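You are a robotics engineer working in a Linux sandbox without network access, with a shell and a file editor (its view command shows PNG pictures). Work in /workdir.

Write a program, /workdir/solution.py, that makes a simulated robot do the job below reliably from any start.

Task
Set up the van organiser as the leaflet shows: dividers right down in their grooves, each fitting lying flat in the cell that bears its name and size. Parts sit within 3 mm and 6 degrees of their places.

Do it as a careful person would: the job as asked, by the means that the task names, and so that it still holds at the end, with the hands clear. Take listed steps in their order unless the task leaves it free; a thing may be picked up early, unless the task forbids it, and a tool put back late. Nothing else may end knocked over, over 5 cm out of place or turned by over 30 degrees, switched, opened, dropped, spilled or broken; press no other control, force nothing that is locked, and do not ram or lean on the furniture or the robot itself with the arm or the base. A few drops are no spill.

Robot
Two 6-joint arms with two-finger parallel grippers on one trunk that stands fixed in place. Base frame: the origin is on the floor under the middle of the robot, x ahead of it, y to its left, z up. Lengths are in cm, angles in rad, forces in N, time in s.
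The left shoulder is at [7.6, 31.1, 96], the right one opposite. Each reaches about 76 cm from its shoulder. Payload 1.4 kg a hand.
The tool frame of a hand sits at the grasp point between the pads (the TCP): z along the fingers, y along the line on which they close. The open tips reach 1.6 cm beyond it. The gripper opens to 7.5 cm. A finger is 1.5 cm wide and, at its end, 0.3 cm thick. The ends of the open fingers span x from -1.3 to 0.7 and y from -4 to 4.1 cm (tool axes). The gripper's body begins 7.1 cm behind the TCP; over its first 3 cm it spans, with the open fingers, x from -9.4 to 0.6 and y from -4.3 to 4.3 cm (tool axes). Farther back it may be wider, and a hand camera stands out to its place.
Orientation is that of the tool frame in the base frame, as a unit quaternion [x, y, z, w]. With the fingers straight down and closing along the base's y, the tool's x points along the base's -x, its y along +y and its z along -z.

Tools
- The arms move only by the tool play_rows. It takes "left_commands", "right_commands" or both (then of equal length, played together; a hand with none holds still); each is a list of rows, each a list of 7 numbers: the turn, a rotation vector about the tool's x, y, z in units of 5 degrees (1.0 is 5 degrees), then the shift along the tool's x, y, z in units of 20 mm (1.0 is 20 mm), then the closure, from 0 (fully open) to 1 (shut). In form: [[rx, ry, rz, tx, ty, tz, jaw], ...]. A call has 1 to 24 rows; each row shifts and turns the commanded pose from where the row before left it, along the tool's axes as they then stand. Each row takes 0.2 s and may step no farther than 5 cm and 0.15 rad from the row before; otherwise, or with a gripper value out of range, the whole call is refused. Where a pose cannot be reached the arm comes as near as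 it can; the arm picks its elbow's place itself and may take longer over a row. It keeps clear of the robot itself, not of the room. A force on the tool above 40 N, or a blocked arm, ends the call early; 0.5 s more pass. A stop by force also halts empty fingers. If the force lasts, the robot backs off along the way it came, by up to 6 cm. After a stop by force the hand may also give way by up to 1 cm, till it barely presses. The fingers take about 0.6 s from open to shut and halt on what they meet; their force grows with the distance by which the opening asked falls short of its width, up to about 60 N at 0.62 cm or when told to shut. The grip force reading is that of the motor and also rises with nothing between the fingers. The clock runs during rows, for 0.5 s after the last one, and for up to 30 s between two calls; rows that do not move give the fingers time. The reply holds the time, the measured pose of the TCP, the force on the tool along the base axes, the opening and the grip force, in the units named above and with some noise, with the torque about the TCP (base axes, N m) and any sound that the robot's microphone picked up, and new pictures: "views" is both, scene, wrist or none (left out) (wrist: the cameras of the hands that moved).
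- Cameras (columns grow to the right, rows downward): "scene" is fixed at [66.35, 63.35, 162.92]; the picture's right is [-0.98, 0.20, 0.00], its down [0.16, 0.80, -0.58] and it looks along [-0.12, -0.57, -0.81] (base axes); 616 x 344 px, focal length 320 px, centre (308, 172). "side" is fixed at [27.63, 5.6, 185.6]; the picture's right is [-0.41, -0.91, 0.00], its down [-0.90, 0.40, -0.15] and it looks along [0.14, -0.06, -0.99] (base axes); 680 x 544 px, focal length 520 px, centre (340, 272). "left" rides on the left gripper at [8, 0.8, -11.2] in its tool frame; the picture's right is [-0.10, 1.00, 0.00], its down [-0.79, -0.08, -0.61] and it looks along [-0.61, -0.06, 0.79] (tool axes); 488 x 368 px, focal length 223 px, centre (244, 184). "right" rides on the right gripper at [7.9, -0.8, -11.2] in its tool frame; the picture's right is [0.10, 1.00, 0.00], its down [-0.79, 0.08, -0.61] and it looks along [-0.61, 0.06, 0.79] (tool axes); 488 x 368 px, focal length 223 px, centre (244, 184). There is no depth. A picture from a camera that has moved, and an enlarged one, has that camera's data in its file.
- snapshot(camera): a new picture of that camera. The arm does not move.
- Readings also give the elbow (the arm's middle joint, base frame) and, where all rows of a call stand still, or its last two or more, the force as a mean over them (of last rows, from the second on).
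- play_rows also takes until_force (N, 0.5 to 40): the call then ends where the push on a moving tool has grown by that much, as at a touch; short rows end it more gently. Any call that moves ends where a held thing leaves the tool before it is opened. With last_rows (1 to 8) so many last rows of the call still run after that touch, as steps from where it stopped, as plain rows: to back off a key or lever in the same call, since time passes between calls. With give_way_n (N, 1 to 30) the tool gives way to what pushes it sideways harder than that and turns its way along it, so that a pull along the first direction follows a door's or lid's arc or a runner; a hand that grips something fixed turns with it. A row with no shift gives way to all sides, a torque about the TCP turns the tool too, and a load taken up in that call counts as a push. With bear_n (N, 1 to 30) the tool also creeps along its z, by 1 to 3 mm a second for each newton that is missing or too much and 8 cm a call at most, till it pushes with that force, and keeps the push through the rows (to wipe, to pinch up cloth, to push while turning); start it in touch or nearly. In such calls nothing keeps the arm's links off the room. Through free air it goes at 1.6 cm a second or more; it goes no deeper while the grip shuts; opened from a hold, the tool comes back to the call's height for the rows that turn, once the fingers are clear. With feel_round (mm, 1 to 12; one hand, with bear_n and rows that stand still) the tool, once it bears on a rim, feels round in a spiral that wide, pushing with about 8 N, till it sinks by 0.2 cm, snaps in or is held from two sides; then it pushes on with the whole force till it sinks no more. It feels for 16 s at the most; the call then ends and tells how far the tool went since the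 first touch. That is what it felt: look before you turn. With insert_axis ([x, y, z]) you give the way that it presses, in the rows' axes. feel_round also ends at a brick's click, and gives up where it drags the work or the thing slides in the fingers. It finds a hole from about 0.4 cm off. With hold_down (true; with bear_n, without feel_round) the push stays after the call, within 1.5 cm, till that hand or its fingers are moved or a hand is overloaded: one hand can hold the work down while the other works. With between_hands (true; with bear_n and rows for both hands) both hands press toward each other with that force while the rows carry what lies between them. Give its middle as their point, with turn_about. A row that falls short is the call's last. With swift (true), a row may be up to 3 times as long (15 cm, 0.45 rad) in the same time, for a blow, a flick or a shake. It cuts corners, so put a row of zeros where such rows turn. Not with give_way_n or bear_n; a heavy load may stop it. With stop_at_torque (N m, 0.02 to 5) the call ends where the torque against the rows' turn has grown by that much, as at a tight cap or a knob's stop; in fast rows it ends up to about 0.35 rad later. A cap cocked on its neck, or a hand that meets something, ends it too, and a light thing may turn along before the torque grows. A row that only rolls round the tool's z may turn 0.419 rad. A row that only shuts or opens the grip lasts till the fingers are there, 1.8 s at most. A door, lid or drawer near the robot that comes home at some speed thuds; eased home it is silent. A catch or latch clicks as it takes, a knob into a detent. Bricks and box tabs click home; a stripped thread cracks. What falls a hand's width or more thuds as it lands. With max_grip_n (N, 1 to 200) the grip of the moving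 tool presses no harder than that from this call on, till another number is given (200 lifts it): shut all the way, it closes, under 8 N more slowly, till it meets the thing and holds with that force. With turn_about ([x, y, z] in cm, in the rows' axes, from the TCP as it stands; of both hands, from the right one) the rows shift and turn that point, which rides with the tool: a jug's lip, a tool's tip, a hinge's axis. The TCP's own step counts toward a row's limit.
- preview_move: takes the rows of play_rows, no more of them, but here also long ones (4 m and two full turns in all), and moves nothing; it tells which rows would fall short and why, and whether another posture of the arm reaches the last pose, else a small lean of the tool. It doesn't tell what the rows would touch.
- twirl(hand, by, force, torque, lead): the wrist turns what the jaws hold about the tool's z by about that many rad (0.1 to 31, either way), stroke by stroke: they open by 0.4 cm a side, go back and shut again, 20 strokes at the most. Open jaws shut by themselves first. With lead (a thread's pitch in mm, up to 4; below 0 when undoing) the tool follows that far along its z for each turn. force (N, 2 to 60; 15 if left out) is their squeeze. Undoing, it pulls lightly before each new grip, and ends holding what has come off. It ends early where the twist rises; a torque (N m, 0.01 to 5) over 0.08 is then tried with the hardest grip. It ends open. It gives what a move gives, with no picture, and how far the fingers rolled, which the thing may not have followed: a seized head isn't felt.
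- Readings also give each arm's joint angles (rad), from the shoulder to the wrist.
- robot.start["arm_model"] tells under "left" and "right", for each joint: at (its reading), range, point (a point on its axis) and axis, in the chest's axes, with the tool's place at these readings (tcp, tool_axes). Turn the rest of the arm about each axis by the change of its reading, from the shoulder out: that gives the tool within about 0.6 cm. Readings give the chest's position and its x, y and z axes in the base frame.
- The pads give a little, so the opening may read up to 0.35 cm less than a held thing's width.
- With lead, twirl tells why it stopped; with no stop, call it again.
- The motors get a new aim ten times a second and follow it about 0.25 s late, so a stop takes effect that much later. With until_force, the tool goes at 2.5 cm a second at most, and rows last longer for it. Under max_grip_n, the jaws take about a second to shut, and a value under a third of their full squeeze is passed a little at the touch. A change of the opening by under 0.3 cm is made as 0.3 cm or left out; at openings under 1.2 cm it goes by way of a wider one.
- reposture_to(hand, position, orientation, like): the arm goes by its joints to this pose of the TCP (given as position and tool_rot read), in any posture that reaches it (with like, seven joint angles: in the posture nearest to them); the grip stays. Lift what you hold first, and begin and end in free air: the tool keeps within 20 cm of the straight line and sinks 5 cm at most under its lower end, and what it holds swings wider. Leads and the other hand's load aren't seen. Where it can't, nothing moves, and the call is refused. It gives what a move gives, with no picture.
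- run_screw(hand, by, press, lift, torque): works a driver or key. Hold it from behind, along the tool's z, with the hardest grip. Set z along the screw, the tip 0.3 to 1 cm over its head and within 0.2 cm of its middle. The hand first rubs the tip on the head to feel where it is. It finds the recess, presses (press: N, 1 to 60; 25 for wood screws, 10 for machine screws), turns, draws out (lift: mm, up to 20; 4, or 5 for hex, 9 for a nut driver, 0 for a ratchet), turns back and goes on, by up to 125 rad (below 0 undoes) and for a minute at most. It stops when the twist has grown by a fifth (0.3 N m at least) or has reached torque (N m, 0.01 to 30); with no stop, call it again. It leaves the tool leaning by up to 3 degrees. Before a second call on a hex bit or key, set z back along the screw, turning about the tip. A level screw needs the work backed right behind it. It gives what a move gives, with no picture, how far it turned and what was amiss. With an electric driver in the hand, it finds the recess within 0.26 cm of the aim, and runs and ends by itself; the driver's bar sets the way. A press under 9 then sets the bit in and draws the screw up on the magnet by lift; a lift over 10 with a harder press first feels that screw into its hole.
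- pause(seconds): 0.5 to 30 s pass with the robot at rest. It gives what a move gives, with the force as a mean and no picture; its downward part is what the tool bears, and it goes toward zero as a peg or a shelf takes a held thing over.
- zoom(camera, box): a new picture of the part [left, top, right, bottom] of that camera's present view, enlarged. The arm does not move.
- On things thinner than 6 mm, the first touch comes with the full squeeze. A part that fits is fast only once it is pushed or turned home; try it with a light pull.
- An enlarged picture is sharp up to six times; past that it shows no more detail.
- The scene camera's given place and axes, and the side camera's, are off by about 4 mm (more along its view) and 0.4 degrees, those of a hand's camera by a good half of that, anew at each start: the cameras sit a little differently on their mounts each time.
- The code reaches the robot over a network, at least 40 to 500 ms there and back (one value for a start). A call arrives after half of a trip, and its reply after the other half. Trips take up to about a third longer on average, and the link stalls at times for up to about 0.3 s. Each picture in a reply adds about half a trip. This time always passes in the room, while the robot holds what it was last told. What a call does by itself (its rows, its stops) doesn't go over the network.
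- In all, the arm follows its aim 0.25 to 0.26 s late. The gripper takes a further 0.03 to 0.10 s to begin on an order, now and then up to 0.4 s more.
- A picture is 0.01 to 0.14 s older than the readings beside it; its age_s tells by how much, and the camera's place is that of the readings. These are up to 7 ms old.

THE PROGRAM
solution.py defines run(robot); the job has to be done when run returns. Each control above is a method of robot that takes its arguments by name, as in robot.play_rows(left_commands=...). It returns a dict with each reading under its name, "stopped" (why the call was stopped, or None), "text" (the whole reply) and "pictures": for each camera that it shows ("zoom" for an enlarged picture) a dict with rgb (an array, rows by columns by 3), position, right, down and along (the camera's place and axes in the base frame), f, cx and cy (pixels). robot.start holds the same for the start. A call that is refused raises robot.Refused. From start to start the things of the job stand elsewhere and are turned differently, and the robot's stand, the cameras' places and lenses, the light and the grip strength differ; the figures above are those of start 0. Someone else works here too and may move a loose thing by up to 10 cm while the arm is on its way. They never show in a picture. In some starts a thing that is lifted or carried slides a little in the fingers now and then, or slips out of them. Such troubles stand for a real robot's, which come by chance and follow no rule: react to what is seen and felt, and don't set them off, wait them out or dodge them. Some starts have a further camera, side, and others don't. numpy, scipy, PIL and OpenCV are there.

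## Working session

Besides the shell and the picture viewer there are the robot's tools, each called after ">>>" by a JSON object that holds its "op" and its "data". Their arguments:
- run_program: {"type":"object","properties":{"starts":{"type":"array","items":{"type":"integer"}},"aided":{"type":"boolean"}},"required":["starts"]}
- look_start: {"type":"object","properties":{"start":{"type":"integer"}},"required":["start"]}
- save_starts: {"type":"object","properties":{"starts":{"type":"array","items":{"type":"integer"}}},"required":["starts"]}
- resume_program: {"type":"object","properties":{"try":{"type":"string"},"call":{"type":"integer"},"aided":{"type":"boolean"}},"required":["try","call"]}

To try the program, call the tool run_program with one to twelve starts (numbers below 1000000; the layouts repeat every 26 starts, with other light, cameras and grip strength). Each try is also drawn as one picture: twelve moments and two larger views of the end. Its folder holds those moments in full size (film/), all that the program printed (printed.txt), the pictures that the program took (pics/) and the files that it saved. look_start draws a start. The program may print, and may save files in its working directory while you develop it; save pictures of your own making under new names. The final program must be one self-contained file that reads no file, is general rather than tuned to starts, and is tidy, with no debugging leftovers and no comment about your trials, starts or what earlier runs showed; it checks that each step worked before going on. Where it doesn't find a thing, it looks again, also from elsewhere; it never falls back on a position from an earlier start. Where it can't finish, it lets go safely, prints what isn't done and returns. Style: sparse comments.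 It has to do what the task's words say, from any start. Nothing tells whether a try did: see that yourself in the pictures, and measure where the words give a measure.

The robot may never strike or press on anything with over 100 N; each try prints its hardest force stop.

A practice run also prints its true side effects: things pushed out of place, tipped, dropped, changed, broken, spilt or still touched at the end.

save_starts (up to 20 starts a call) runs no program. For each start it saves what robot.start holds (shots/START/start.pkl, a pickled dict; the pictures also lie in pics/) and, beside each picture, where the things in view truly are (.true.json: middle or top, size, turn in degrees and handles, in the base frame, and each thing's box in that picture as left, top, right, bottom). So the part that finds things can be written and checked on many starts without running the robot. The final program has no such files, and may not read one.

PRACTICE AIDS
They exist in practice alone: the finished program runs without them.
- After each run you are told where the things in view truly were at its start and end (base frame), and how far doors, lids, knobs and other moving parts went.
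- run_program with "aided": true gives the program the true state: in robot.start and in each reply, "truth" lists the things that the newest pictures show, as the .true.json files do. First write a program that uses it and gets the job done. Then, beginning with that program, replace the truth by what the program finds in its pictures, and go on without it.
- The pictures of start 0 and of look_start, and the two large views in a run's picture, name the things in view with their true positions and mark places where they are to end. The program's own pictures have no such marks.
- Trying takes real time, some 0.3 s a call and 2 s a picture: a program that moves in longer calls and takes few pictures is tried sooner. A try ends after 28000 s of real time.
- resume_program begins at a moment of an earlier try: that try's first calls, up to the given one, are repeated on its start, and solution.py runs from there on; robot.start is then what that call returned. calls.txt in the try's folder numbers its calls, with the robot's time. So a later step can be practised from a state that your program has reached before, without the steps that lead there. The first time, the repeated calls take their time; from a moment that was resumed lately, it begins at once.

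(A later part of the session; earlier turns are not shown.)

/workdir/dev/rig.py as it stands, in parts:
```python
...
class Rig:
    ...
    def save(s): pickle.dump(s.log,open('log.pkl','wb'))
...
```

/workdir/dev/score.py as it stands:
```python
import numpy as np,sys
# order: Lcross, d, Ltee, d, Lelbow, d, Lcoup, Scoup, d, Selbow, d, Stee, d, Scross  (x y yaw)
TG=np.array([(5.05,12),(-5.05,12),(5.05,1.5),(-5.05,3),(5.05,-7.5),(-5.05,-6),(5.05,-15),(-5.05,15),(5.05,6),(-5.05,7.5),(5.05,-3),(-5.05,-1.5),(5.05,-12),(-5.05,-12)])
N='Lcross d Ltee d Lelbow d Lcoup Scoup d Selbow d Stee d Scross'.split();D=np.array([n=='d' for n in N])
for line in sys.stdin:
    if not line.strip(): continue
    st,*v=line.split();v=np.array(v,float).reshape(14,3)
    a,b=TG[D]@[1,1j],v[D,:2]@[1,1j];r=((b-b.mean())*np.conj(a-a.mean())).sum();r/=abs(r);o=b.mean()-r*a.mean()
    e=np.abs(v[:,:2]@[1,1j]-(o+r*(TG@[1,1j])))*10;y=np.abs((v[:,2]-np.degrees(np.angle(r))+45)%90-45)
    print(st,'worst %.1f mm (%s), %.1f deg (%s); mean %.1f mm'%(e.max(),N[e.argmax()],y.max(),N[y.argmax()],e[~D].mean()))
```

>>> {"op": "run_program", "data": {"starts": [289,290,291,293,299,302,304,305,306,307,308,309]}}

```text
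start 289: the program ran to its end; ended at 2060 s after 1192 calls; force stops 0; side effects: none; picture: runs/043_start289/film.png
truly, at the start (base frame, cm): large cross middle [38.4, -38.2, 74.5], turned -66.0 degrees; yellow divider middle [42.8, 42.0, 75.0], turned -90.0 degrees; large tee middle [51.5, -33.4, 74.5], turned 67.0 degrees; yellow divider middle [42.8, 38.6, 75.0], turned -90.0 degrees; large elbow middle [64.3, 30.8, 74.5], turned 112.0 degrees; yellow divider middle [42.8, 35.2, 75.0], turned -90.0 degrees; large coupling middle [35.7, -10.1, 74.5], turned 140.0 degrees; small coupling middle [63.1, 23.9, 74.2], turned 173.0 degrees; yellow divider middle [42.8, 31.8, 75.0], turned -90.0 degrees; small elbow middle [68.6, -25.1, 73.1], turned -32.0 degrees; yellow divider middle [42.8, 28.4, 75.0], turned -90.0 degrees; small tee middle [65.8, -35.7, 74.2], turned 140.0 degrees; yellow divider middle [42.8, 25.0, 75.0], turned -90.0 degrees; small cross middle [39.3, -22.6, 74.2], turned 110.0 degrees; van organiser middle [51.3, 2.0, 75.2], turned -90.0 degrees; organiser kit board middle [50.3, 2.0, 73.2], turned -90.0 degrees
truly, at the end (base frame, cm): large cross middle [56.2, 14.0, 74.9], turned 0.0 degrees; yellow divider middle [46.0, 14.0, 75.4], turned -90.0 degrees; large tee middle [56.2, 3.5, 74.9], turned -90.0 degrees; yellow divider middle [46.0, 5.0, 75.4], turned -90.0 degrees; large elbow middle [56.2, -5.6, 74.9], turned -90.0 degrees; yellow divider middle [46.0, -4.0, 75.4], turned -90.0 degrees; large coupling middle [56.2, -13.0, 74.9], turned 180.0 degrees; small coupling middle [46.2, 16.8, 74.6], turned 179.0 degrees; yellow divider middle [56.1, 8.0, 75.4], turned -90.0 degrees; small elbow middle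 [46.1, 9.4, 74.6], turned -90.0 degrees; yellow divider middle [56.2, -1.1, 75.4], turned -90.0 degrees; small tee middle [46.1, 0.5, 74.6], turned -91.0 degrees; yellow divider middle [56.1, -10.1, 75.4], turned -90.0 degrees; small cross middle [46.0, -10.0, 74.6], turned 90.0 degrees; blue thermometer middle [59.8, 52.4, 74.3], turned -90.0 degrees
All dividers and fittings are in place.

start 290: the program ran to its end; ended at 2166 s after 1226 calls; force stops 0; side effects: none; picture: runs/043_start290/film.png
truly, at the start (base frame, cm): large cross middle [41.9, -33.0, 74.5], turned -25.0 degrees; yellow divider middle [47.8, 37.0, 75.0], turned -90.0 degrees; large tee middle [54.3, -43.5, 74.5], turned 79.0 degrees; yellow divider middle [47.8, 33.6, 75.0], turned -90.0 degrees; large elbow middle [68.2, 23.8, 74.5], turned 106.0 degrees; yellow divider middle [47.8, 30.2, 75.0], turned -90.0 degrees; large coupling middle [46.5, -43.9, 74.5], turned -80.0 degrees; small coupling middle [65.9, 29.9, 74.2], turned 35.0 degrees; yellow divider middle [47.8, 26.8, 75.0], turned -90.0 degrees; small elbow middle [72.6, -37.7, 73.7], turned -6.0 degrees; yellow divider middle [47.8, 23.4, 75.0], turned -90.0 degrees; small tee middle [65.8, -39.5, 74.2], turned -82.0 degrees; yellow divider middle [47.8, 20.0, 75.0], turned -90.0 degrees; small cross middle [38.3, -12.2, 73.8], turned 136.0 degrees; van organiser middle [56.3, -3.0, 75.2], turned -90.0 degrees; organiser kit board middle [55.3, -3.0, 73.2], turned -90.0 degrees
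truly, at the end (base frame, cm): large cross middle [61.0, 8.9, 74.9], turned -90.0 degrees; yellow divider middle [50.9, 9.0, 75.4], turned -89.0 degrees; large tee middle [61.3, -1.5, 74.9], turned -90.0 degrees; yellow divider middle [50.9, 0.0, 75.4], turned -89.0 degrees; large elbow middle [61.1, -10.5, 74.9], turned -89.0 degrees; yellow divider middle [51.0, -9.0, 75.4], turned -89.0 degrees; large coupling middle [61.2, -17.9, 74.9], turned 1.0 degrees; small coupling middle [50.9, 12.0, 74.6], turned 1.0 degrees; yellow divider middle [61.0, 3.1, 75.4], turned -89.0 degrees; small elbow middle [51.0, 4.5, 74.6], turned -89.0 degrees; yellow divider middle [61.2, -5.9, 75.4], turned -89.0 degrees; small tee middle [51.2, -4.5, 74.6], turned -89.0 degrees; yellow divider middle [61.2, -14.9, 75.4], turned -89.0 degrees; small cross middle [51.2, -15.0, 74.6], turned 0.0 degrees
All dividers and fittings are in place.

start 291: the program ran to its end; ended at 1923 s after 1060 calls; force stops 0; side effects: none; picture: runs/043_start291/film.png
truly, at the start (base frame, cm): large cross middle [44.8, -23.5, 74.5], turned -83.0 degrees; yellow divider middle [47.8, 42.0, 75.0], turned -90.0 degrees; large tee middle [38.7, -11.8, 74.4], turned -134.0 degrees; yellow divider middle [47.8, 38.6, 75.0], turned -90.0 degrees; large elbow middle [61.0, 36.6, 74.5], turned 152.0 degrees; yellow divider middle [47.8, 35.2, 75.0], turned -90.0 degrees; large coupling middle [39.0, -34.6, 74.2], turned 1.0 degrees; small coupling middle [70.2, 36.6, 74.2], turned -46.0 degrees; yellow divider middle [47.8, 31.8, 75.0], turned -90.0 degrees; small elbow middle [73.9, -24.1, 73.0], turned -179.0 degrees; yellow divider middle [47.8, 28.4, 75.0], turned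 -90.0 degrees; small tee middle [70.3, -30.8, 74.2], turned -6.0 degrees; yellow divider middle [47.8, 25.0, 75.0], turned -90.0 degrees; small cross middle [55.3, -23.5, 74.2], turned -85.0 degrees
truly, at the end (base frame, cm): large cross middle [61.2, 14.1, 74.9], turned -90.0 degrees; yellow divider middle [51.2, 14.1, 75.4], turned -90.0 degrees; large tee middle [61.2, 3.4, 74.9], turned -92.0 degrees; yellow divider middle [51.1, 5.1, 75.4], turned -90.0 degrees; large elbow middle [61.0, -5.6, 74.9], turned -92.0 degrees; yellow divider middle [51.1, -3.9, 75.4], turned -90.0 degrees; large coupling middle [61.1, -12.9, 74.9], turned -1.0 degrees; small coupling middle [51.0, 17.1, 74.6], turned 180.0 degrees; yellow divider middle [61.1, 8.1, 75.4], turned -90.0 degrees; small elbow middle [51.1, 9.5, 74.6], turned -90.0 degrees; yellow divider middle [61.1, -1.0, 75.4], turned -90.0 degrees; small tee middle [51.0, 0.6, 74.6], turned -90.0 degrees; yellow divider middle [61.2, -9.9, 75.4], turned -90.0 degrees; small cross middle [51.0, -9.7, 74.6], turned 0.0 degrees
All dividers and fittings are in place.

start 293: the program ran to its end; ended at 2410 s after 1134 calls; force stops 0; side effects: none; picture: runs/043_start293/film.png
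truly, at the start (base frame, cm): large cross middle [38.9, -29.6, 74.2], turned 36.0 degrees; yellow divider middle [47.8, 42.0, 75.0], turned -90.0 degrees; large tee middle [40.2, -17.2, 74.5], turned 135.0 degrees; yellow divider middle [47.8, 38.6, 75.0], turned -90.0 degrees; large elbow middle [62.1, 33.8, 74.5], turned 122.0 degrees; yellow divider middle [47.8, 35.2, 75.0], turned -90.0 degrees; large coupling middle [40.8, -40.2, 74.5], turned -25.0 degrees; small coupling middle [74.8, 34.4, 73.0], turned 157.0 degrees; yellow divider middle [47.8, 31.8, 75.0], turned -90.0 degrees; small elbow middle [69.2, -23.5, 74.2], turned -103.0 degrees; yellow divider middle [47.8, 28.4, 75.0], turned -90.0 degrees; small tee middle [62.3, -32.8, 74.2], turned -11.0 degrees; yellow divider middle [47.8, 25.0, 75.0], turned -90.0 degrees; small cross middle [55.3, -23.5, 74.2], turned -85.0 degrees; blue thermometer middle [64.8, 52.4, 74.3], turned -90.0 degrees; red thermometer middle [64.8, 59.6, 74.3], turned -90.0 degrees
truly, at the end (base frame, cm): large cross middle [61.3, 13.8, 74.9], turned -1.0 degrees; yellow divider middle [51.2, 13.9, 75.4], turned -90.0 degrees; large tee middle [61.2, 3.5, 74.9], turned -90.0 degrees; yellow divider middle [51.1, 4.9, 75.4], turned -90.0 degrees; large elbow middle [61.3, -5.4, 74.9], turned -90.0 degrees; yellow divider middle [51.1, -4.1, 75.4], turned -90.0 degrees; large coupling middle [61.2, -12.9, 74.9], turned 1.0 degrees; small coupling middle [51.1, 17.0, 74.6], turned 180.0 degrees; yellow divider middle [61.2, 8.0, 75.4], turned -90.0 degrees; small elbow middle [51.3, 9.4, 74.6], turned -90.0 degrees; yellow divider middle [61.2, -1.1, 75.4], turned -90.0 degrees; small tee middle [51.0, 0.4, 74.6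], turned -90.0 degrees; yellow divider middle [61.3, -10.0, 75.4], turned -90.0 degrees; small cross middle [51.2, -10.1, 74.6], turned -90.0 degrees
All dividers and fittings are in place.

start 299: the program ran to its end; ended at 2043 s after 1108 calls; force stops 0; side effects: none; picture: runs/043_start299/film.png
truly, at the start (base frame, cm): large cross middle [44.8, -23.5, 74.5], turned -83.0 degrees; yellow divider middle [47.8, 42.0, 75.0], turned -90.0 degrees; large tee middle [56.7, -37.5, 74.5], turned -39.0 degrees; yellow divider middle [47.8, 38.6, 75.0], turned -90.0 degrees; large elbow middle [66.6, 28.4, 74.5], turned 66.0 degrees; yellow divider middle [47.8, 35.2, 75.0], turned -90.0 degrees; large coupling middle [43.8, -31.1, 74.5], turned 6.0 degrees; small coupling middle [62.0, 34.3, 74.2], turned -180.0 degrees; yellow divider middle [47.8, 31.8, 75.0], turned -90.0 degrees; small elbow middle [74.4, -34.5, 73.0], turned -120.0 degrees; yellow divider middle [47.8, 28.4, 75.0], turned -90.0 degrees; small tee middle [65.8, -34.5, 74.2], turned -82.0 degrees; yellow divider middle [47.8, 25.0, 75.0], turned -90.0 degrees; small cross middle [55.3, -23.5, 74.2], turned -85.0 degrees; blue thermometer middle [64.8, 52.4, 74.3], turned -90.0 degrees; red thermometer middle [64.8, 59.6, 74.3], turned -90.0 degrees
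truly, at the end (base frame, cm): large cross middle [61.3, 14.1, 74.9], turned -90.0 degrees; yellow divider middle [51.0, 14.0, 75.4], turned -90.0 degrees; large tee middle [61.3, 3.4, 74.9], turned -90.0 degrees; yellow divider middle [51.1, 5.0, 75.4], turned -90.0 degrees; large elbow middle [61.2, -5.6, 74.9], turned -90.0 degrees; yellow divider middle [51.1, -4.0, 75.4], turned -90.0 degrees; large coupling middle [61.1, -13.0, 74.9], turned 0.0 degrees; small coupling middle [51.1, 16.9, 74.6], turned 180.0 degrees; yellow divider middle [61.2, 8.0, 75.4], turned -90.0 degrees; small elbow middle [50.9, 9.5, 74.6], turned -90.0 degrees; yellow divider middle [61.1, -1.0, 75.4], turned -90.0 degrees; small tee middle [51.1, 0.4, 74.6], turned -90.0 degrees; yellow divider middle [61.2, -10.0, 75.4], turned -90.0 degrees; small cross middle [51.0, -10.1, 74.6], turned -90.0 degrees
All dividers and fittings are in place.

start 302: the program ran to its end; ended at 1724 s after 873 calls; force stops 0; side effects: none; picture: runs/043_start302/film.png
truly, at the start (base frame, cm): large cross middle [36.6, -38.6, 74.5], turned -100.0 degrees; yellow divider middle [42.8, 27.0, 75.0], turned -90.0 degrees; large tee middle [53.9, -50.5, 74.5], turned -168.0 degrees; yellow divider middle [42.8, 23.6, 75.0], turned -90.0 degrees; large elbow middle [66.8, 12.4, 74.0], turned -145.0 degrees; yellow divider middle [42.8, 20.2, 75.0], turned -90.0 degrees; large coupling middle [38.4, -64.8, 73.3], turned -17.0 degrees; small coupling middle [70.5, 22.2, 73.0], turned -107.0 degrees; yellow divider middle [42.8, 16.8, 75.0], turned -90.0 degrees; small elbow middle [63.1, -36.0, 74.2], turned -38.0 degrees; yellow divider middle [42.8, 13.4, 75.0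], turned -90.0 degrees; small tee middle [70.5, -49.3, 73.0], turned -121.0 degrees; yellow divider middle [42.8, 10.0, 75.0], turned -90.0 degrees; small cross middle [53.0, -38.8, 74.2], turned -79.0 degrees; blue thermometer middle [59.8, 37.4, 74.3], turned -90.0 degrees; red thermometer middle [59.8, 44.6, 74.3], turned -90.0 degrees
truly, at the end (base frame, cm): large cross middle [56.2, -0.9, 74.9], turned 1.0 degrees; yellow divider middle [46.0, -1.0, 75.4], turned -90.0 degrees; large tee middle [56.2, -11.4, 74.9], turned -90.0 degrees; yellow divider middle [46.1, -10.0, 75.4], turned -90.0 degrees; large elbow middle [56.2, -20.6, 74.9], turned -91.0 degrees; yellow divider middle [46.2, -18.9, 75.4], turned -90.0 degrees; large coupling middle [56.2, -27.9, 74.9], turned 0.0 degrees; small coupling middle [45.9, 2.1, 74.6], turned -179.0 degrees; yellow divider middle [56.2, -6.9, 75.4], turned -90.0 degrees; small elbow middle [46.1, -5.5, 74.6], turned -89.0 degrees; yellow divider middle [56.1, -15.9, 75.4], turned -90.0 degrees; small tee middle [46.2, -14.4, 74.6], turned -90.0 degrees; yellow divider middle [56.3, -24.9, 75.4], turned -90.0 degrees; small cross middle [46.2, -25.0, 74.6], turned 0.0 degrees; blue valve cap middle [58.3, 51.5, 73.5], turned -90.0 degrees
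All dividers and fittings are in place.

start 304: the program ran to its end; ended at 1903 s after 903 calls; force stops 0; side effects: none; picture: runs/043_start304/film.png
truly, at the start (base frame, cm): large cross middle [28.7, -32.6, 74.1], turned -39.0 degrees; yellow divider middle [37.8, 32.0, 75.0], turned -90.0 degrees; large tee middle [46.3, -51.8, 74.2], turned 59.0 degrees; yellow divider middle [37.8, 28.6, 75.0], turned -90.0 degrees; large elbow middle [55.8, 21.1, 74.5], turned 87.0 degrees; yellow divider middle [37.8, 25.2, 75.0], turned -90.0 degrees; large coupling middle [29.7, -47.5, 74.5], turned 140.0 degrees; small coupling middle [50.1, 26.2, 74.2], turned -34.0 degrees; yellow divider middle [37.8, 21.8, 75.0], turned -90.0 degrees; small elbow middle [61.5, -36.6, 74.2], turned -14.0 degrees; yellow divider middle [37.8, 18.4, 75.0], turned -90.0 degrees; small tee middle [59.0, -45.5, 74.2], turned 147.0 degrees; yellow divider middle [37.8, 15.0, 75.0], turned -90.0 degrees; small cross middle [45.3, -40.0, 74.2], turned 171.0 degrees; blue thermometer middle [54.8, 42.4, 74.3], turned -90.0 degrees; red thermometer middle [54.8, 49.6, 74.3], turned -90.0 degrees
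truly, at the end (base frame, cm): large cross middle [51.1, 3.9, 74.9], turned -90.0 degrees; yellow divider middle [41.1, 3.9, 75.4], turned -90.0 degrees; large tee middle [51.2, -6.6, 74.9], turned -89.0 degrees; yellow divider middle [41.1, -5.1, 75.4], turned -90.0 degrees; large elbow middle [51.2, -15.6, 74.9], turned -90.0 degrees; yellow divider middle [41.2, -14.1, 75.4], turned -90.0 degrees; large coupling middle [51.2, -23.2, 74.9], turned 180.0 degrees; small coupling middle [41.0, 6.9, 74.6], turned 0.0 degrees; yellow divider middle [51.2, -2.1, 75.4], turned -90.0 degrees; small elbow middle [41.1, -0.6, 74.6], turned -89.0 degrees; yellow divider middle [51.2, -11.0, 75.4], turned -90.0 degrees; small tee middle [41.2, -9.6, 74.6], turned -89.0 degrees; yellow divider middle [51.2, -20.0, 75.4], turned -90.0 degrees; small cross middle [41.1, -20.0, 74.6], turned 0.0 degrees; red thermometer middle [54.8, 49.6, 74.3], turned -90.0 degrees; blue thermometer middle [54.8, 42.4, 74.3], turned -90.0 degrees
All dividers and fittings are in place.

start 305: the program ran to its end; ended at 1993 s after 910 calls; force stops 0; side effects: none; picture: runs/043_start305/film.png
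truly, at the start (base frame, cm): large cross middle [39.8, -23.5, 74.5], turned -83.0 degrees; yellow divider middle [42.8, 42.0, 75.0], turned -90.0 degrees; large tee middle [47.9, -43.9, 73.3], turned 173.0 degrees; yellow divider middle [42.8, 38.6, 75.0], turned -90.0 degrees; large elbow middle [62.1, 31.7, 74.5], turned 95.0 degrees; yellow divider middle [42.8, 35.2, 75.0], turned -90.0 degrees; large coupling middle [35.5, -9.3, 74.5], turned -50.0 degrees; small coupling middle [68.9, 38.2, 73.0], turned -62.0 degrees; yellow divider middle [42.8, 31.8, 75.0], turned -90.0 degrees; small elbow middle [59.2, -21.1, 74.2], turned 71.0 degrees; yellow divider middle [42.8, 28.4, 75.0], turned -90.0 degrees; small tee middle [60.5, -31.1, 74.2], turned 140.0 degrees; yellow divider middle [42.8, 25.0, 75.0], turned -90.0 degrees; small cross middle [50.3, -23.5, 74.2], turned -85.0 degrees; van organiser middle [51.3, 2.0, 75.2], turned -90.0 degrees; organiser kit board middle [50.3, 2.0, 73.2], turned -90.0 degrees
truly, at the end (base frame, cm): large cross middle [56.2, 14.0, 74.9], turned -90.0 degrees; yellow divider middle [46.2, 14.0, 75.4], turned -90.0 degrees; large tee middle [56.2, 3.4, 74.9], turned -90.0 degrees; yellow divider middle [46.2, 5.0, 75.4], turned -90.0 degrees; large elbow middle [56.3, -5.5, 74.9], turned -90.0 degrees; yellow divider middle [46.1, -4.0, 75.4], turned -90.0 degrees; large coupling middle [56.3, -13.0, 74.9], turned 0.0 degrees; small coupling middle [46.1, 17.0, 74.6], turned -179.0 degrees; yellow divider middle [56.3, 8.0, 75.4], turned -90.0 degrees; small elbow middle [46.0, 9.5, 74.6], turned -90.0 degrees; yellow divider middle [56.3, -1.0, 75.4], turned -90.0 degrees; small tee middle [46.2, 0.7, 74.6],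 turned -90.0 degrees; yellow divider middle [56.2, -10.0, 75.4], turned -90.0 degrees; small cross middle [46.0, -10.0, 74.6], turned -91.0 degrees; blue thermometer middle [59.8, 52.4, 74.3], turned -90.0 degrees
All dividers and fittings are in place.

start 306: the program ran to its end; ended at 1651 s after 827 calls; force stops 0; side effects: none; picture: runs/043_start306/film.png
truly, at the start (base frame, cm): large cross middle [34.8, -33.5, 74.5], turned -83.0 degrees; yellow divider middle [37.8, 32.0, 75.0], turned -90.0 degrees; large tee middle [47.0, -45.9, 74.5], turned 128.0 degrees; yellow divider middle [37.8, 28.6, 75.0], turned -90.0 degrees; large elbow middle [57.0, 15.4, 74.5], turned -161.0 degrees; yellow divider middle [37.8, 25.2, 75.0], turned -90.0 degrees; large coupling middle [38.1, -41.6, 74.5], turned -172.0 degrees; small coupling middle [59.1, 28.7, 74.2], turned -143.0 degrees; yellow divider middle [37.8, 21.8, 75.0], turned -90.0 degrees; small elbow middle [61.1, -34.5, 74.2], turned -59.0 degrees; yellow divider middle [37.8, 18.4, 75.0], turned -90.0 degrees; small tee middle [58.9, -43.9, 74.2], turned -108.0 degrees; yellow divider middle [37.8, 15.0, 75.0], turned -90.0 degrees; small cross middle [45.3, -33.5, 74.2], turned -85.0 degrees; van organiser middle [46.3, -8.0, 75.2], turned -90.0 degrees; organiser kit board middle [45.3, -8.0, 73.2], turned -90.0 degrees
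truly, at the end (base frame, cm): large cross middle [51.3, 4.0, 74.9], turned 90.0 degrees; yellow divider middle [41.1, 4.0, 75.4], turned -90.0 degrees; large tee middle [51.3, -6.5, 74.9], turned -90.0 degrees; yellow divider middle [41.2, -5.0, 75.4], turned -90.0 degrees; large elbow middle [51.3, -15.6, 74.9], turned -90.0 degrees; yellow divider middle [41.1, -14.1, 75.4], turned -90.0 degrees; large coupling middle [51.2, -23.1, 74.9], turned -179.0 degrees; small coupling middle [41.3, 6.9, 74.6], turned 180.0 degrees; yellow divider middle [51.3, -2.1, 75.4], turned -90.0 degrees; small elbow middle [41.3, -0.6, 74.6], turned -90.0 degrees; yellow divider middle [51.2, -11.1, 75.4], turned -90.0 degrees; small tee middle [41.1, -9.6, 74.6], turned -90.0 degrees; yellow divider middle [51.2, -20.0, 75.4], turned -90.0 degrees; small cross middle [41.1, -20.0, 74.6], turned -90.0 degrees; red thermometer middle [54.8, 49.6, 74.3], turned -90.0 degrees; blue thermometer middle [54.8, 42.4, 74.3], turned -90.0 degrees
All dividers and fittings are in place.

start 307: the program ran to its end; ended at 1841 s after 976 calls; force stops 0; side effects: none; picture: runs/043_start307/film.png
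truly, at the start (base frame, cm): large cross middle [39.5, -14.2, 74.5], turned 3.0 degrees; yellow divider middle [47.8, 42.0, 75.0], turned -90.0 degrees; large tee middle [52.8, -37.5, 74.5], turned 112.0 degrees; yellow divider middle [47.8, 38.6, 75.0], turned -90.0 degrees; large elbow middle [68.2, 27.6, 74.5], turned 111.0 degrees; yellow divider middle [47.8, 35.2, 75.0], turned -90.0 degrees; large coupling middle [43.5, -25.4, 74.5], turned 175.0 degrees; small coupling middle [60.5, 40.3, 74.2], turned -85.0 degrees; yellow divider middle [47.8, 31.8, 75.0], turned -90.0 degrees; small elbow middle [74.7, -28.2, 73.0], turned -34.0 degrees; yellow divider middle [47.8, 28.4, 75.0], turned -90.0 degrees; small tee middle [65.8, -34.5, 74.2], turned -82.0 degrees; yellow divider middle [47.8, 25.0, 75.0], turned -90.0 degrees; small cross middle [55.3, -23.5, 74.2], turned -85.0 degrees; blue thermometer middle [64.8, 52.4, 74.3], turned -90.0 degrees; red thermometer middle [64.8, 59.6, 74.3], turned -90.0 degrees
truly, at the end (base frame, cm): large cross middle [61.1, 13.9, 74.9], turned -1.0 degrees; yellow divider middle [51.0, 13.9, 75.4], turned -90.0 degrees; large tee middle [61.0, 3.5, 74.9], turned -90.0 degrees; yellow divider middle [51.0, 4.9, 75.4], turned -90.0 degrees; large elbow middle [61.2, -5.7, 74.9], turned -90.0 degrees; yellow divider middle [51.0, -4.1, 75.4], turned -90.0 degrees; large coupling middle [61.2, -12.9, 74.9], turned -180.0 degrees; small coupling middle [51.1, 16.9, 74.6], turned -180.0 degrees; yellow divider middle [61.1, 7.9, 75.4], turned -90.0 degrees; small elbow middle [51.1, 9.3, 74.6], turned -90.0 degrees; yellow divider middle [61.1, -1.1, 75.4], turned -90.0 degrees; small tee middle [51.1, 0.4, 74.6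], turned -90.0 degrees; yellow divider middle [61.2, -10.1, 75.4], turned -90.0 degrees; small cross middle [51.1, -10.1, 74.6], turned 0.0 degrees
All dividers and fittings are in place.

start 308: the program ran to its end; ended at 2278 s after 1269 calls; force stops 0; side effects: none; picture: runs/043_start308/film.png
truly, at the start (base frame, cm): large cross middle [52.8, -37.1, 74.1], turned 172.0 degrees; yellow divider middle [47.8, 47.0, 75.0], turned -90.0 degrees; large tee middle [71.6, -37.9, 73.3], turned -170.0 degrees; yellow divider middle [47.8, 43.6, 75.0], turned -90.0 degrees; large elbow middle [69.9, 41.7, 74.5], turned -140.0 degrees; yellow divider middle [47.8, 40.2, 75.0], turned -90.0 degrees; large coupling middle [40.6, -15.0, 74.5], turned -11.0 degrees; small coupling middle [63.2, 30.7, 74.2], turned -107.0 degrees; yellow divider middle [47.8, 36.8, 75.0], turned -90.0 degrees; small elbow middle [63.6, -18.5, 74.2], turned -174.0 degrees; yellow divider middle [47.8, 33.4, 75.0], turned -90.0 degrees; small tee middle [75.6, -25.3, 73.0], turned -149.0 degrees; yellow divider middle [47.8, 30.0, 75.0], turned -90.0 degrees; small cross middle [50.7, -20.3, 74.2], turned 72.0 degrees; blue thermometer middle [64.8, 57.4, 74.3], turned -90.0 degrees; red thermometer middle [64.8, 64.6, 74.3], turned -90.0 degrees
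truly, at the end (base frame, cm): large cross middle [61.4, 19.0, 74.9], turned 180.0 degrees; yellow divider middle [51.2, 18.9, 75.4], turned -90.0 degrees; large tee middle [61.2, 8.4, 74.9], turned -91.0 degrees; yellow divider middle [51.2, 9.9, 75.4], turned -90.0 degrees; large elbow middle [61.4, -0.7, 74.9], turned -90.0 degrees; yellow divider middle [51.2, 0.9, 75.4], turned -90.0 degrees; large coupling middle [61.3, -8.1, 74.9], turned 0.0 degrees; small coupling middle [51.1, 21.9, 74.6], turned -179.0 degrees; yellow divider middle [61.3, 12.9, 75.4], turned -90.0 degrees; small elbow middle [51.3, 14.3, 74.6], turned -90.0 degrees; yellow divider middle [61.3, 3.9, 75.4], turned -90.0 degrees; small tee middle [51.1, 5.4, 74.6], turned -90.0 degrees; yellow divider middle [61.2, -5.1, 75.4], turned -90.0 degrees; small cross middle [51.3, -5.0, 74.6], turned 90.0 degrees
All dividers and fittings are in place.

start 309: the program ran to its end; ended at 1874 s after 986 calls; force stops 0; side effects: none; picture: runs/043_start309/film.png
truly, at the start (base frame, cm): large cross middle [40.3, -40.3, 74.5], turned -76.0 degrees; yellow divider middle [47.8, 27.0, 75.0], turned -90.0 degrees; large tee middle [53.4, -54.2, 74.5], turned -68.0 degrees; yellow divider middle [47.8, 23.6, 75.0], turned -90.0 degrees; large elbow middle [70.8, 21.0, 74.5], turned 111.0 degrees; yellow divider middle [47.8, 20.2, 75.0], turned -90.0 degrees; large coupling middle [45.1, -55.0, 74.5], turned 145.0 degrees; small coupling middle [62.4, 15.3, 74.2], turned -152.0 degrees; yellow divider middle [47.8, 16.8, 75.0], turned -90.0 degrees; small elbow middle [74.3, -43.7, 73.0], turned 155.0 degrees; yellow divider middle [47.8, 13.4, 75.0], turned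 -90.0 degrees; small tee middle [64.2, -41.1, 74.2], turned 90.0 degrees; yellow divider middle [47.8, 10.0, 75.0], turned -90.0 degrees; small cross middle [55.3, -38.5, 74.2], turned -85.0 degrees; blue thermometer middle [64.8, 37.4, 74.3], turned -90.0 degrees; red thermometer middle [64.8, 44.6, 74.3], turned -90.0 degrees
truly, at the end (base frame, cm): large cross middle [60.9, -0.8, 74.9], turned 1.0 degrees; yellow divider middle [50.7, -1.0, 75.4], turned -89.0 degrees; large tee middle [60.9, -11.4, 74.9], turned -89.0 degrees; yellow divider middle [50.8, -10.0, 75.4], turned -89.0 degrees; large elbow middle [61.0, -20.6, 74.9], turned -92.0 degrees; yellow divider middle [50.8, -18.9, 75.4], turned -89.0 degrees; large coupling middle [61.0, -27.9, 74.9], turned -180.0 degrees; small coupling middle [50.8, 2.2, 74.6], turned -179.0 degrees; yellow divider middle [60.8, -6.9, 75.4], turned -90.0 degrees; small elbow middle [50.8, -5.4, 74.6], turned -89.0 degrees; yellow divider middle [61.0, -15.9, 75.4], turned -90.0 degrees; small tee middle [50.9, -14.5, 74.6], turned -89.0 degrees; yellow divider middle [61.0, -24.9, 75.4], turned -89.0 degrees; small cross middle [50.9, -24.9, 74.6], turned -90.0 degrees
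All dividers and fittings are in place.
```

```bash
cd /workdir; python3 dev/score.py <<'E'
289 56.2 14.0 0 46.0 14.0 -90 56.2 3.5 -90 46.0 5.0 -90 56.2 -5.6 -90 46.0 -4.0 -90 56.2 -13.0 180 46.2 16.8 179 56.1 8.0 -90 46.1 9.4 -90 56.2 -1.1 -90 46.1 0.5 -91 56.1 -10.1 -90 46.0 -10.0 90
290 61.0 8.9 -90 50.9 9.0 -89 61.3 -1.5 -90 50.9 0.0 -89 61.1 -10.5 -89 51.0 -9.0 -89 61.2 -17.9 1 50.9 12.0 1 61.0 3.1 -89 51.0 4.5 -89 61.2 -5.9 -89 51.2 -4.5 -89 61.2 -14.9 -89 51.2 -15.0 0
291 61.2 14.1 -90 51.2 14.1 -90 61.2 3.4 -92 51.1 5.1 -90 61.0 -5.6 -92 51.1 -3.9 -90 61.1 -12.9 -1 51.0 17.1 180 61.1 8.1 -90 51.1 9.5 -90 61.1 -1.0 -90 51.0 0.6 -90 61.2 -9.9 -90 51.0 -9.7 0
293 61.3 13.8 -1 51.2 13.9 -90 61.2 3.5 -90 51.1 4.9 -90 61.3 -5.4 -90 51.1 -4.1 -90 61.2 -12.9 1 51.1 17.0 180 61.2 8.0 -90 51.3 9.4 -90 61.2 -1.1 -90 51.0 0.4 -90 61.3 -10.0 -90 51.2 -10.1 -90
299 61.3 14.1 -90 51.0 14.0 -90 61.3 3.4 -90 51.1 5.0 -90 61.2 -5.6 -90 51.1 -4.0 -90 61.1 -13.0 0 51.1 16.9 180 61.2 8.0 -90 50.9 9.5 -90 61.1 -1.0 -90 51.1 0.4 -90 61.2 -10.0 -90 51.0 -10.1 -90
302 56.2 -0.9 1 46.0 -1.0 -90 56.2 -11.4 -90 46.1 -10.0 -90 56.2 -20.6 -91 46.2 -18.9 -90 56.2 -27.9 0 45.9 2.1 -179 56.2 -6.9 -90 46.1 -5.5 -89 56.1 -15.9 -90 46.2 -14.4 -90 56.3 -24.9 -90 46.2 -25.0 0
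304 51.1 3.9 -90 41.1 3.9 -90 51.2 -6.6 -89 41.1 -5.1 -90 51.2 -15.6 -90 41.2 -14.1 -90 51.2 -23.2 180 41.0 6.9 0 51.2 -2.1 -90 41.1 -0.6 -89 51.2 -11.0 -90 41.2 -9.6 -89 51.2 -20.0 -90 41.1 -20.0 0
305 56.2 14.0 -90 46.2 14.0 -90 56.2 3.4 -90 46.2 5.0 -90 56.3 -5.5 -90 46.1 -4.0 -90 56.3 -13.0 0 46.1 17.0 -179 56.3 8.0 -90 46.0 9.5 -90 56.3 -1.0 -90 46.2 0.7 -90 56.2 -10.0 -90 46.0 -10.0 -91
306 51.3 4.0 90 41.1 4.0 -90 51.3 -6.5 -90 41.2 -5.0 -90 51.3 -15.6 -90 41.1 -14.1 -90 51.2 -23.1 -179 41.3 6.9 180 51.3 -2.1 -90 41.3 -0.6 -90 51.2 -11.1 -90 41.1 -9.6 -90 51.2 -20.0 -90 41.1 -20.0 -90
307 61.1 13.9 -1 51.0 13.9 -90 61.0 3.5 -90 51.0 4.9 -90 61.2 -5.7 -90 51.0 -4.1 -90 61.2 -12.9 -180 51.1 16.9 -180 61.1 7.9 -90 51.1 9.3 -90 61.1 -1.1 -90 51.1 0.4 -90 61.2 -10.1 -90 51.1 -10.1 0
308 61.4 19.0 180 51.2 18.9 -90 61.2 8.4 -91 51.2 9.9 -90 61.4 -0.7 -90 51.2 0.9 -90 61.3 -8.1 0 51.1 21.9 -179 61.3 12.9 -90 51.3 14.3 -90 61.3 3.9 -90 51.1 5.4 -90 61.2 -5.1 -90 51.3 -5.0 90
309 60.9 -0.8 1 50.7 -1.0 -89 60.9 -11.4 -89 50.8 -10.0 -89 61.0 -20.6 -92 50.8 -18.9 -89 61.0 -27.9 -180 50.8 2.2 -179 60.8 -6.9 -90 50.8 -5.4 -89 61.0 -15.9 -90 50.9 -14.5 -89 61.0 -24.9 -89 50.9 -24.9 -90
E
for d in runs/043_*; do echo "$d: $(grep reposture_to $d/calls.txt | awk '{printf "%s(%s) ", $1, $2}')"; done
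```

```text
289 worst 2.4 mm (Scoup), 0.9 deg (Scoup); mean 1.1 mm
290 worst 2.5 mm (Ltee), 0.6 deg (Lcross); mean 1.3 mm
291 worst 2.4 mm (Lelbow), 1.8 deg (Ltee); mean 1.3 mm
293 worst 1.8 mm (Selbow), 1.1 deg (Lcross); mean 1.3 mm
299 worst 1.8 mm (Lcross), 0.1 deg (Lcross); mean 1.3 mm
302 worst 2.1 mm (Lelbow), 1.4 deg (Lelbow); mean 0.9 mm
304 worst 1.6 mm (Lcoup), 0.8 deg (Ltee); mean 0.8 mm
305 worst 1.9 mm (Selbow), 1.2 deg (Scoup); mean 1.2 mm
306 worst 1.6 mm (Selbow), 1.2 deg (Lcoup); mean 0.9 mm
307 worst 1.9 mm (Lcoup), 1.1 deg (Lcross); mean 1.1 mm
308 worst 1.7 mm (Scross), 1.1 deg (Scoup); mean 1.2 mm
309 worst 2.1 mm (Scoup), 2.5 deg (Lelbow); mean 1.1 mm
runs/043_start289: 1(5.5) 29(73.5) 659(1140.0) 660(1140.8) 1004(1715.3) 
runs/043_start290: 1(5.5) 31(80.2) 
runs/043_start291: 1(5.6) 32(89.3) 
runs/043_start293: 1(5.7) 32(97.4) 
runs/043_start299: 1(5.3) 32(86.6) 508(951.6) 509(952.5) 
runs/043_start302: 1(5.5) 31(84.5) 
runs/043_start304: 1(5.7) 31(90.8) 
runs/043_start305: 1(5.7) 29(82.3) 
runs/043_start306: 1(5.7) 28(77.8) 
runs/043_start307: 1(5.5) 30(78.5) 
runs/043_start308: 1(5.4) 31(78.6) 620(1109.1) 
runs/043_start309: 1(5.6) 30(76.9) 
```

View /workdir/runs/043_start309/film.png

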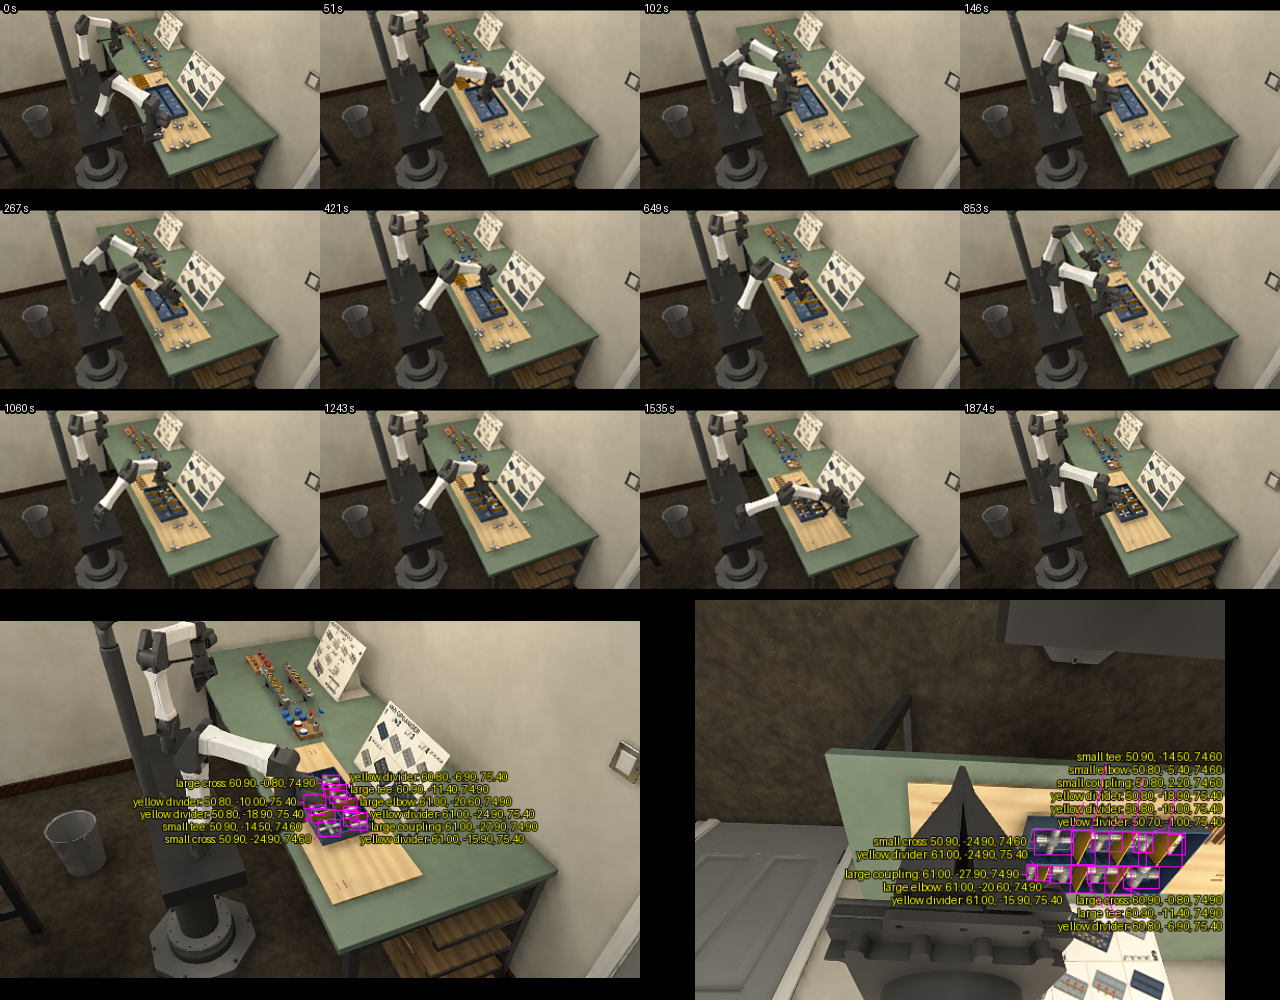

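```bash
cd /workdir; cat > /tmp/around.py <<'E'
import sys,glob,os,re,json
from PIL import Image,ImageDraw
def sheet(run,call,out):
    calls=[l.split() for l in open(f'{run}/calls.txt')]
    nz=sum(1 for c in calls[:call] if c[-1]=='zoom')
    files=sorted(glob.glob(f'{run}/pics/*.png'),key=lambda f:int(os.path.basename(f).split('_')[0]))
    zi=[i for i,f in enumerate(files) if f.endswith('zoom.png')]
    k=zi[nz-1]
    sel=files[k-5:k+11]
    W,H=366,276
    im=Image.new('RGB',(4*W,4*H))
    for j,f in enumerate(sel):
        t=Image.open(f).convert('RGB');t.thumbnail((W,H));ImageDraw.Draw(t).text((4,4),os.path.basename(f)+(' before' if j<6 else ' after'),fill=(255,0,0))
        im.paste(t,(j%4*W,j//4*H))
    im.save(out)
sheet('runs/042_start277',514,'/tmp/s277.png')
sheet('runs/043_start289',659,'/tmp/s289.png')
sheet('runs/043_start299',508,'/tmp/s299.png')
E
python3 /tmp/around.py; sed -n 645,665p runs/043_start289/calls.txt | tr '\n' '|'; echo; sed -n 494,514p runs/043_start299/calls.txt | tr '\n' '|'
```

```text
645 1123.4 s play_rows|646 1125.1 s play_rows|647 1125.9 s play_rows|648 1126.1 s zoom|649 1128.4 s play_rows|650 1129.2 s play_rows|651 1130.0 s play_rows|652 1130.1 s zoom|653 1132.4 s play_rows|654 1133.2 s play_rows|655 1134.0 s play_rows|656 1135.2 s play_rows|657 1137.4 s play_rows|658 1139.2 s play_rows|659 1140.0 s reposture_to|660 1140.8 s reposture_to|661 1142.0 s play_rows|662 1147.5 s play_rows|663 1150.1 s play_rows|664 1150.8 s play_rows|665 1153.8 s play_rows|
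494 935.3 s play_rows|495 935.5 s zoom|496 937.9 s play_rows|497 938.7 s play_rows|498 939.8 s play_rows|499 940.6 s play_rows|500 940.9 s zoom|501 943.4 s play_rows|502 944.2 s play_rows|503 945.2 s play_rows|504 946.1 s play_rows|505 946.9 s play_rows|506 948.2 s play_rows|507 950.8 s play_rows|508 951.6 s reposture_to|509 952.5 s reposture_to|510 954.1 s play_rows|511 955.6 s play_rows|512 961.1 s play_rows|513 964.9 s play_rows|514 970.4 s play_rows|
```

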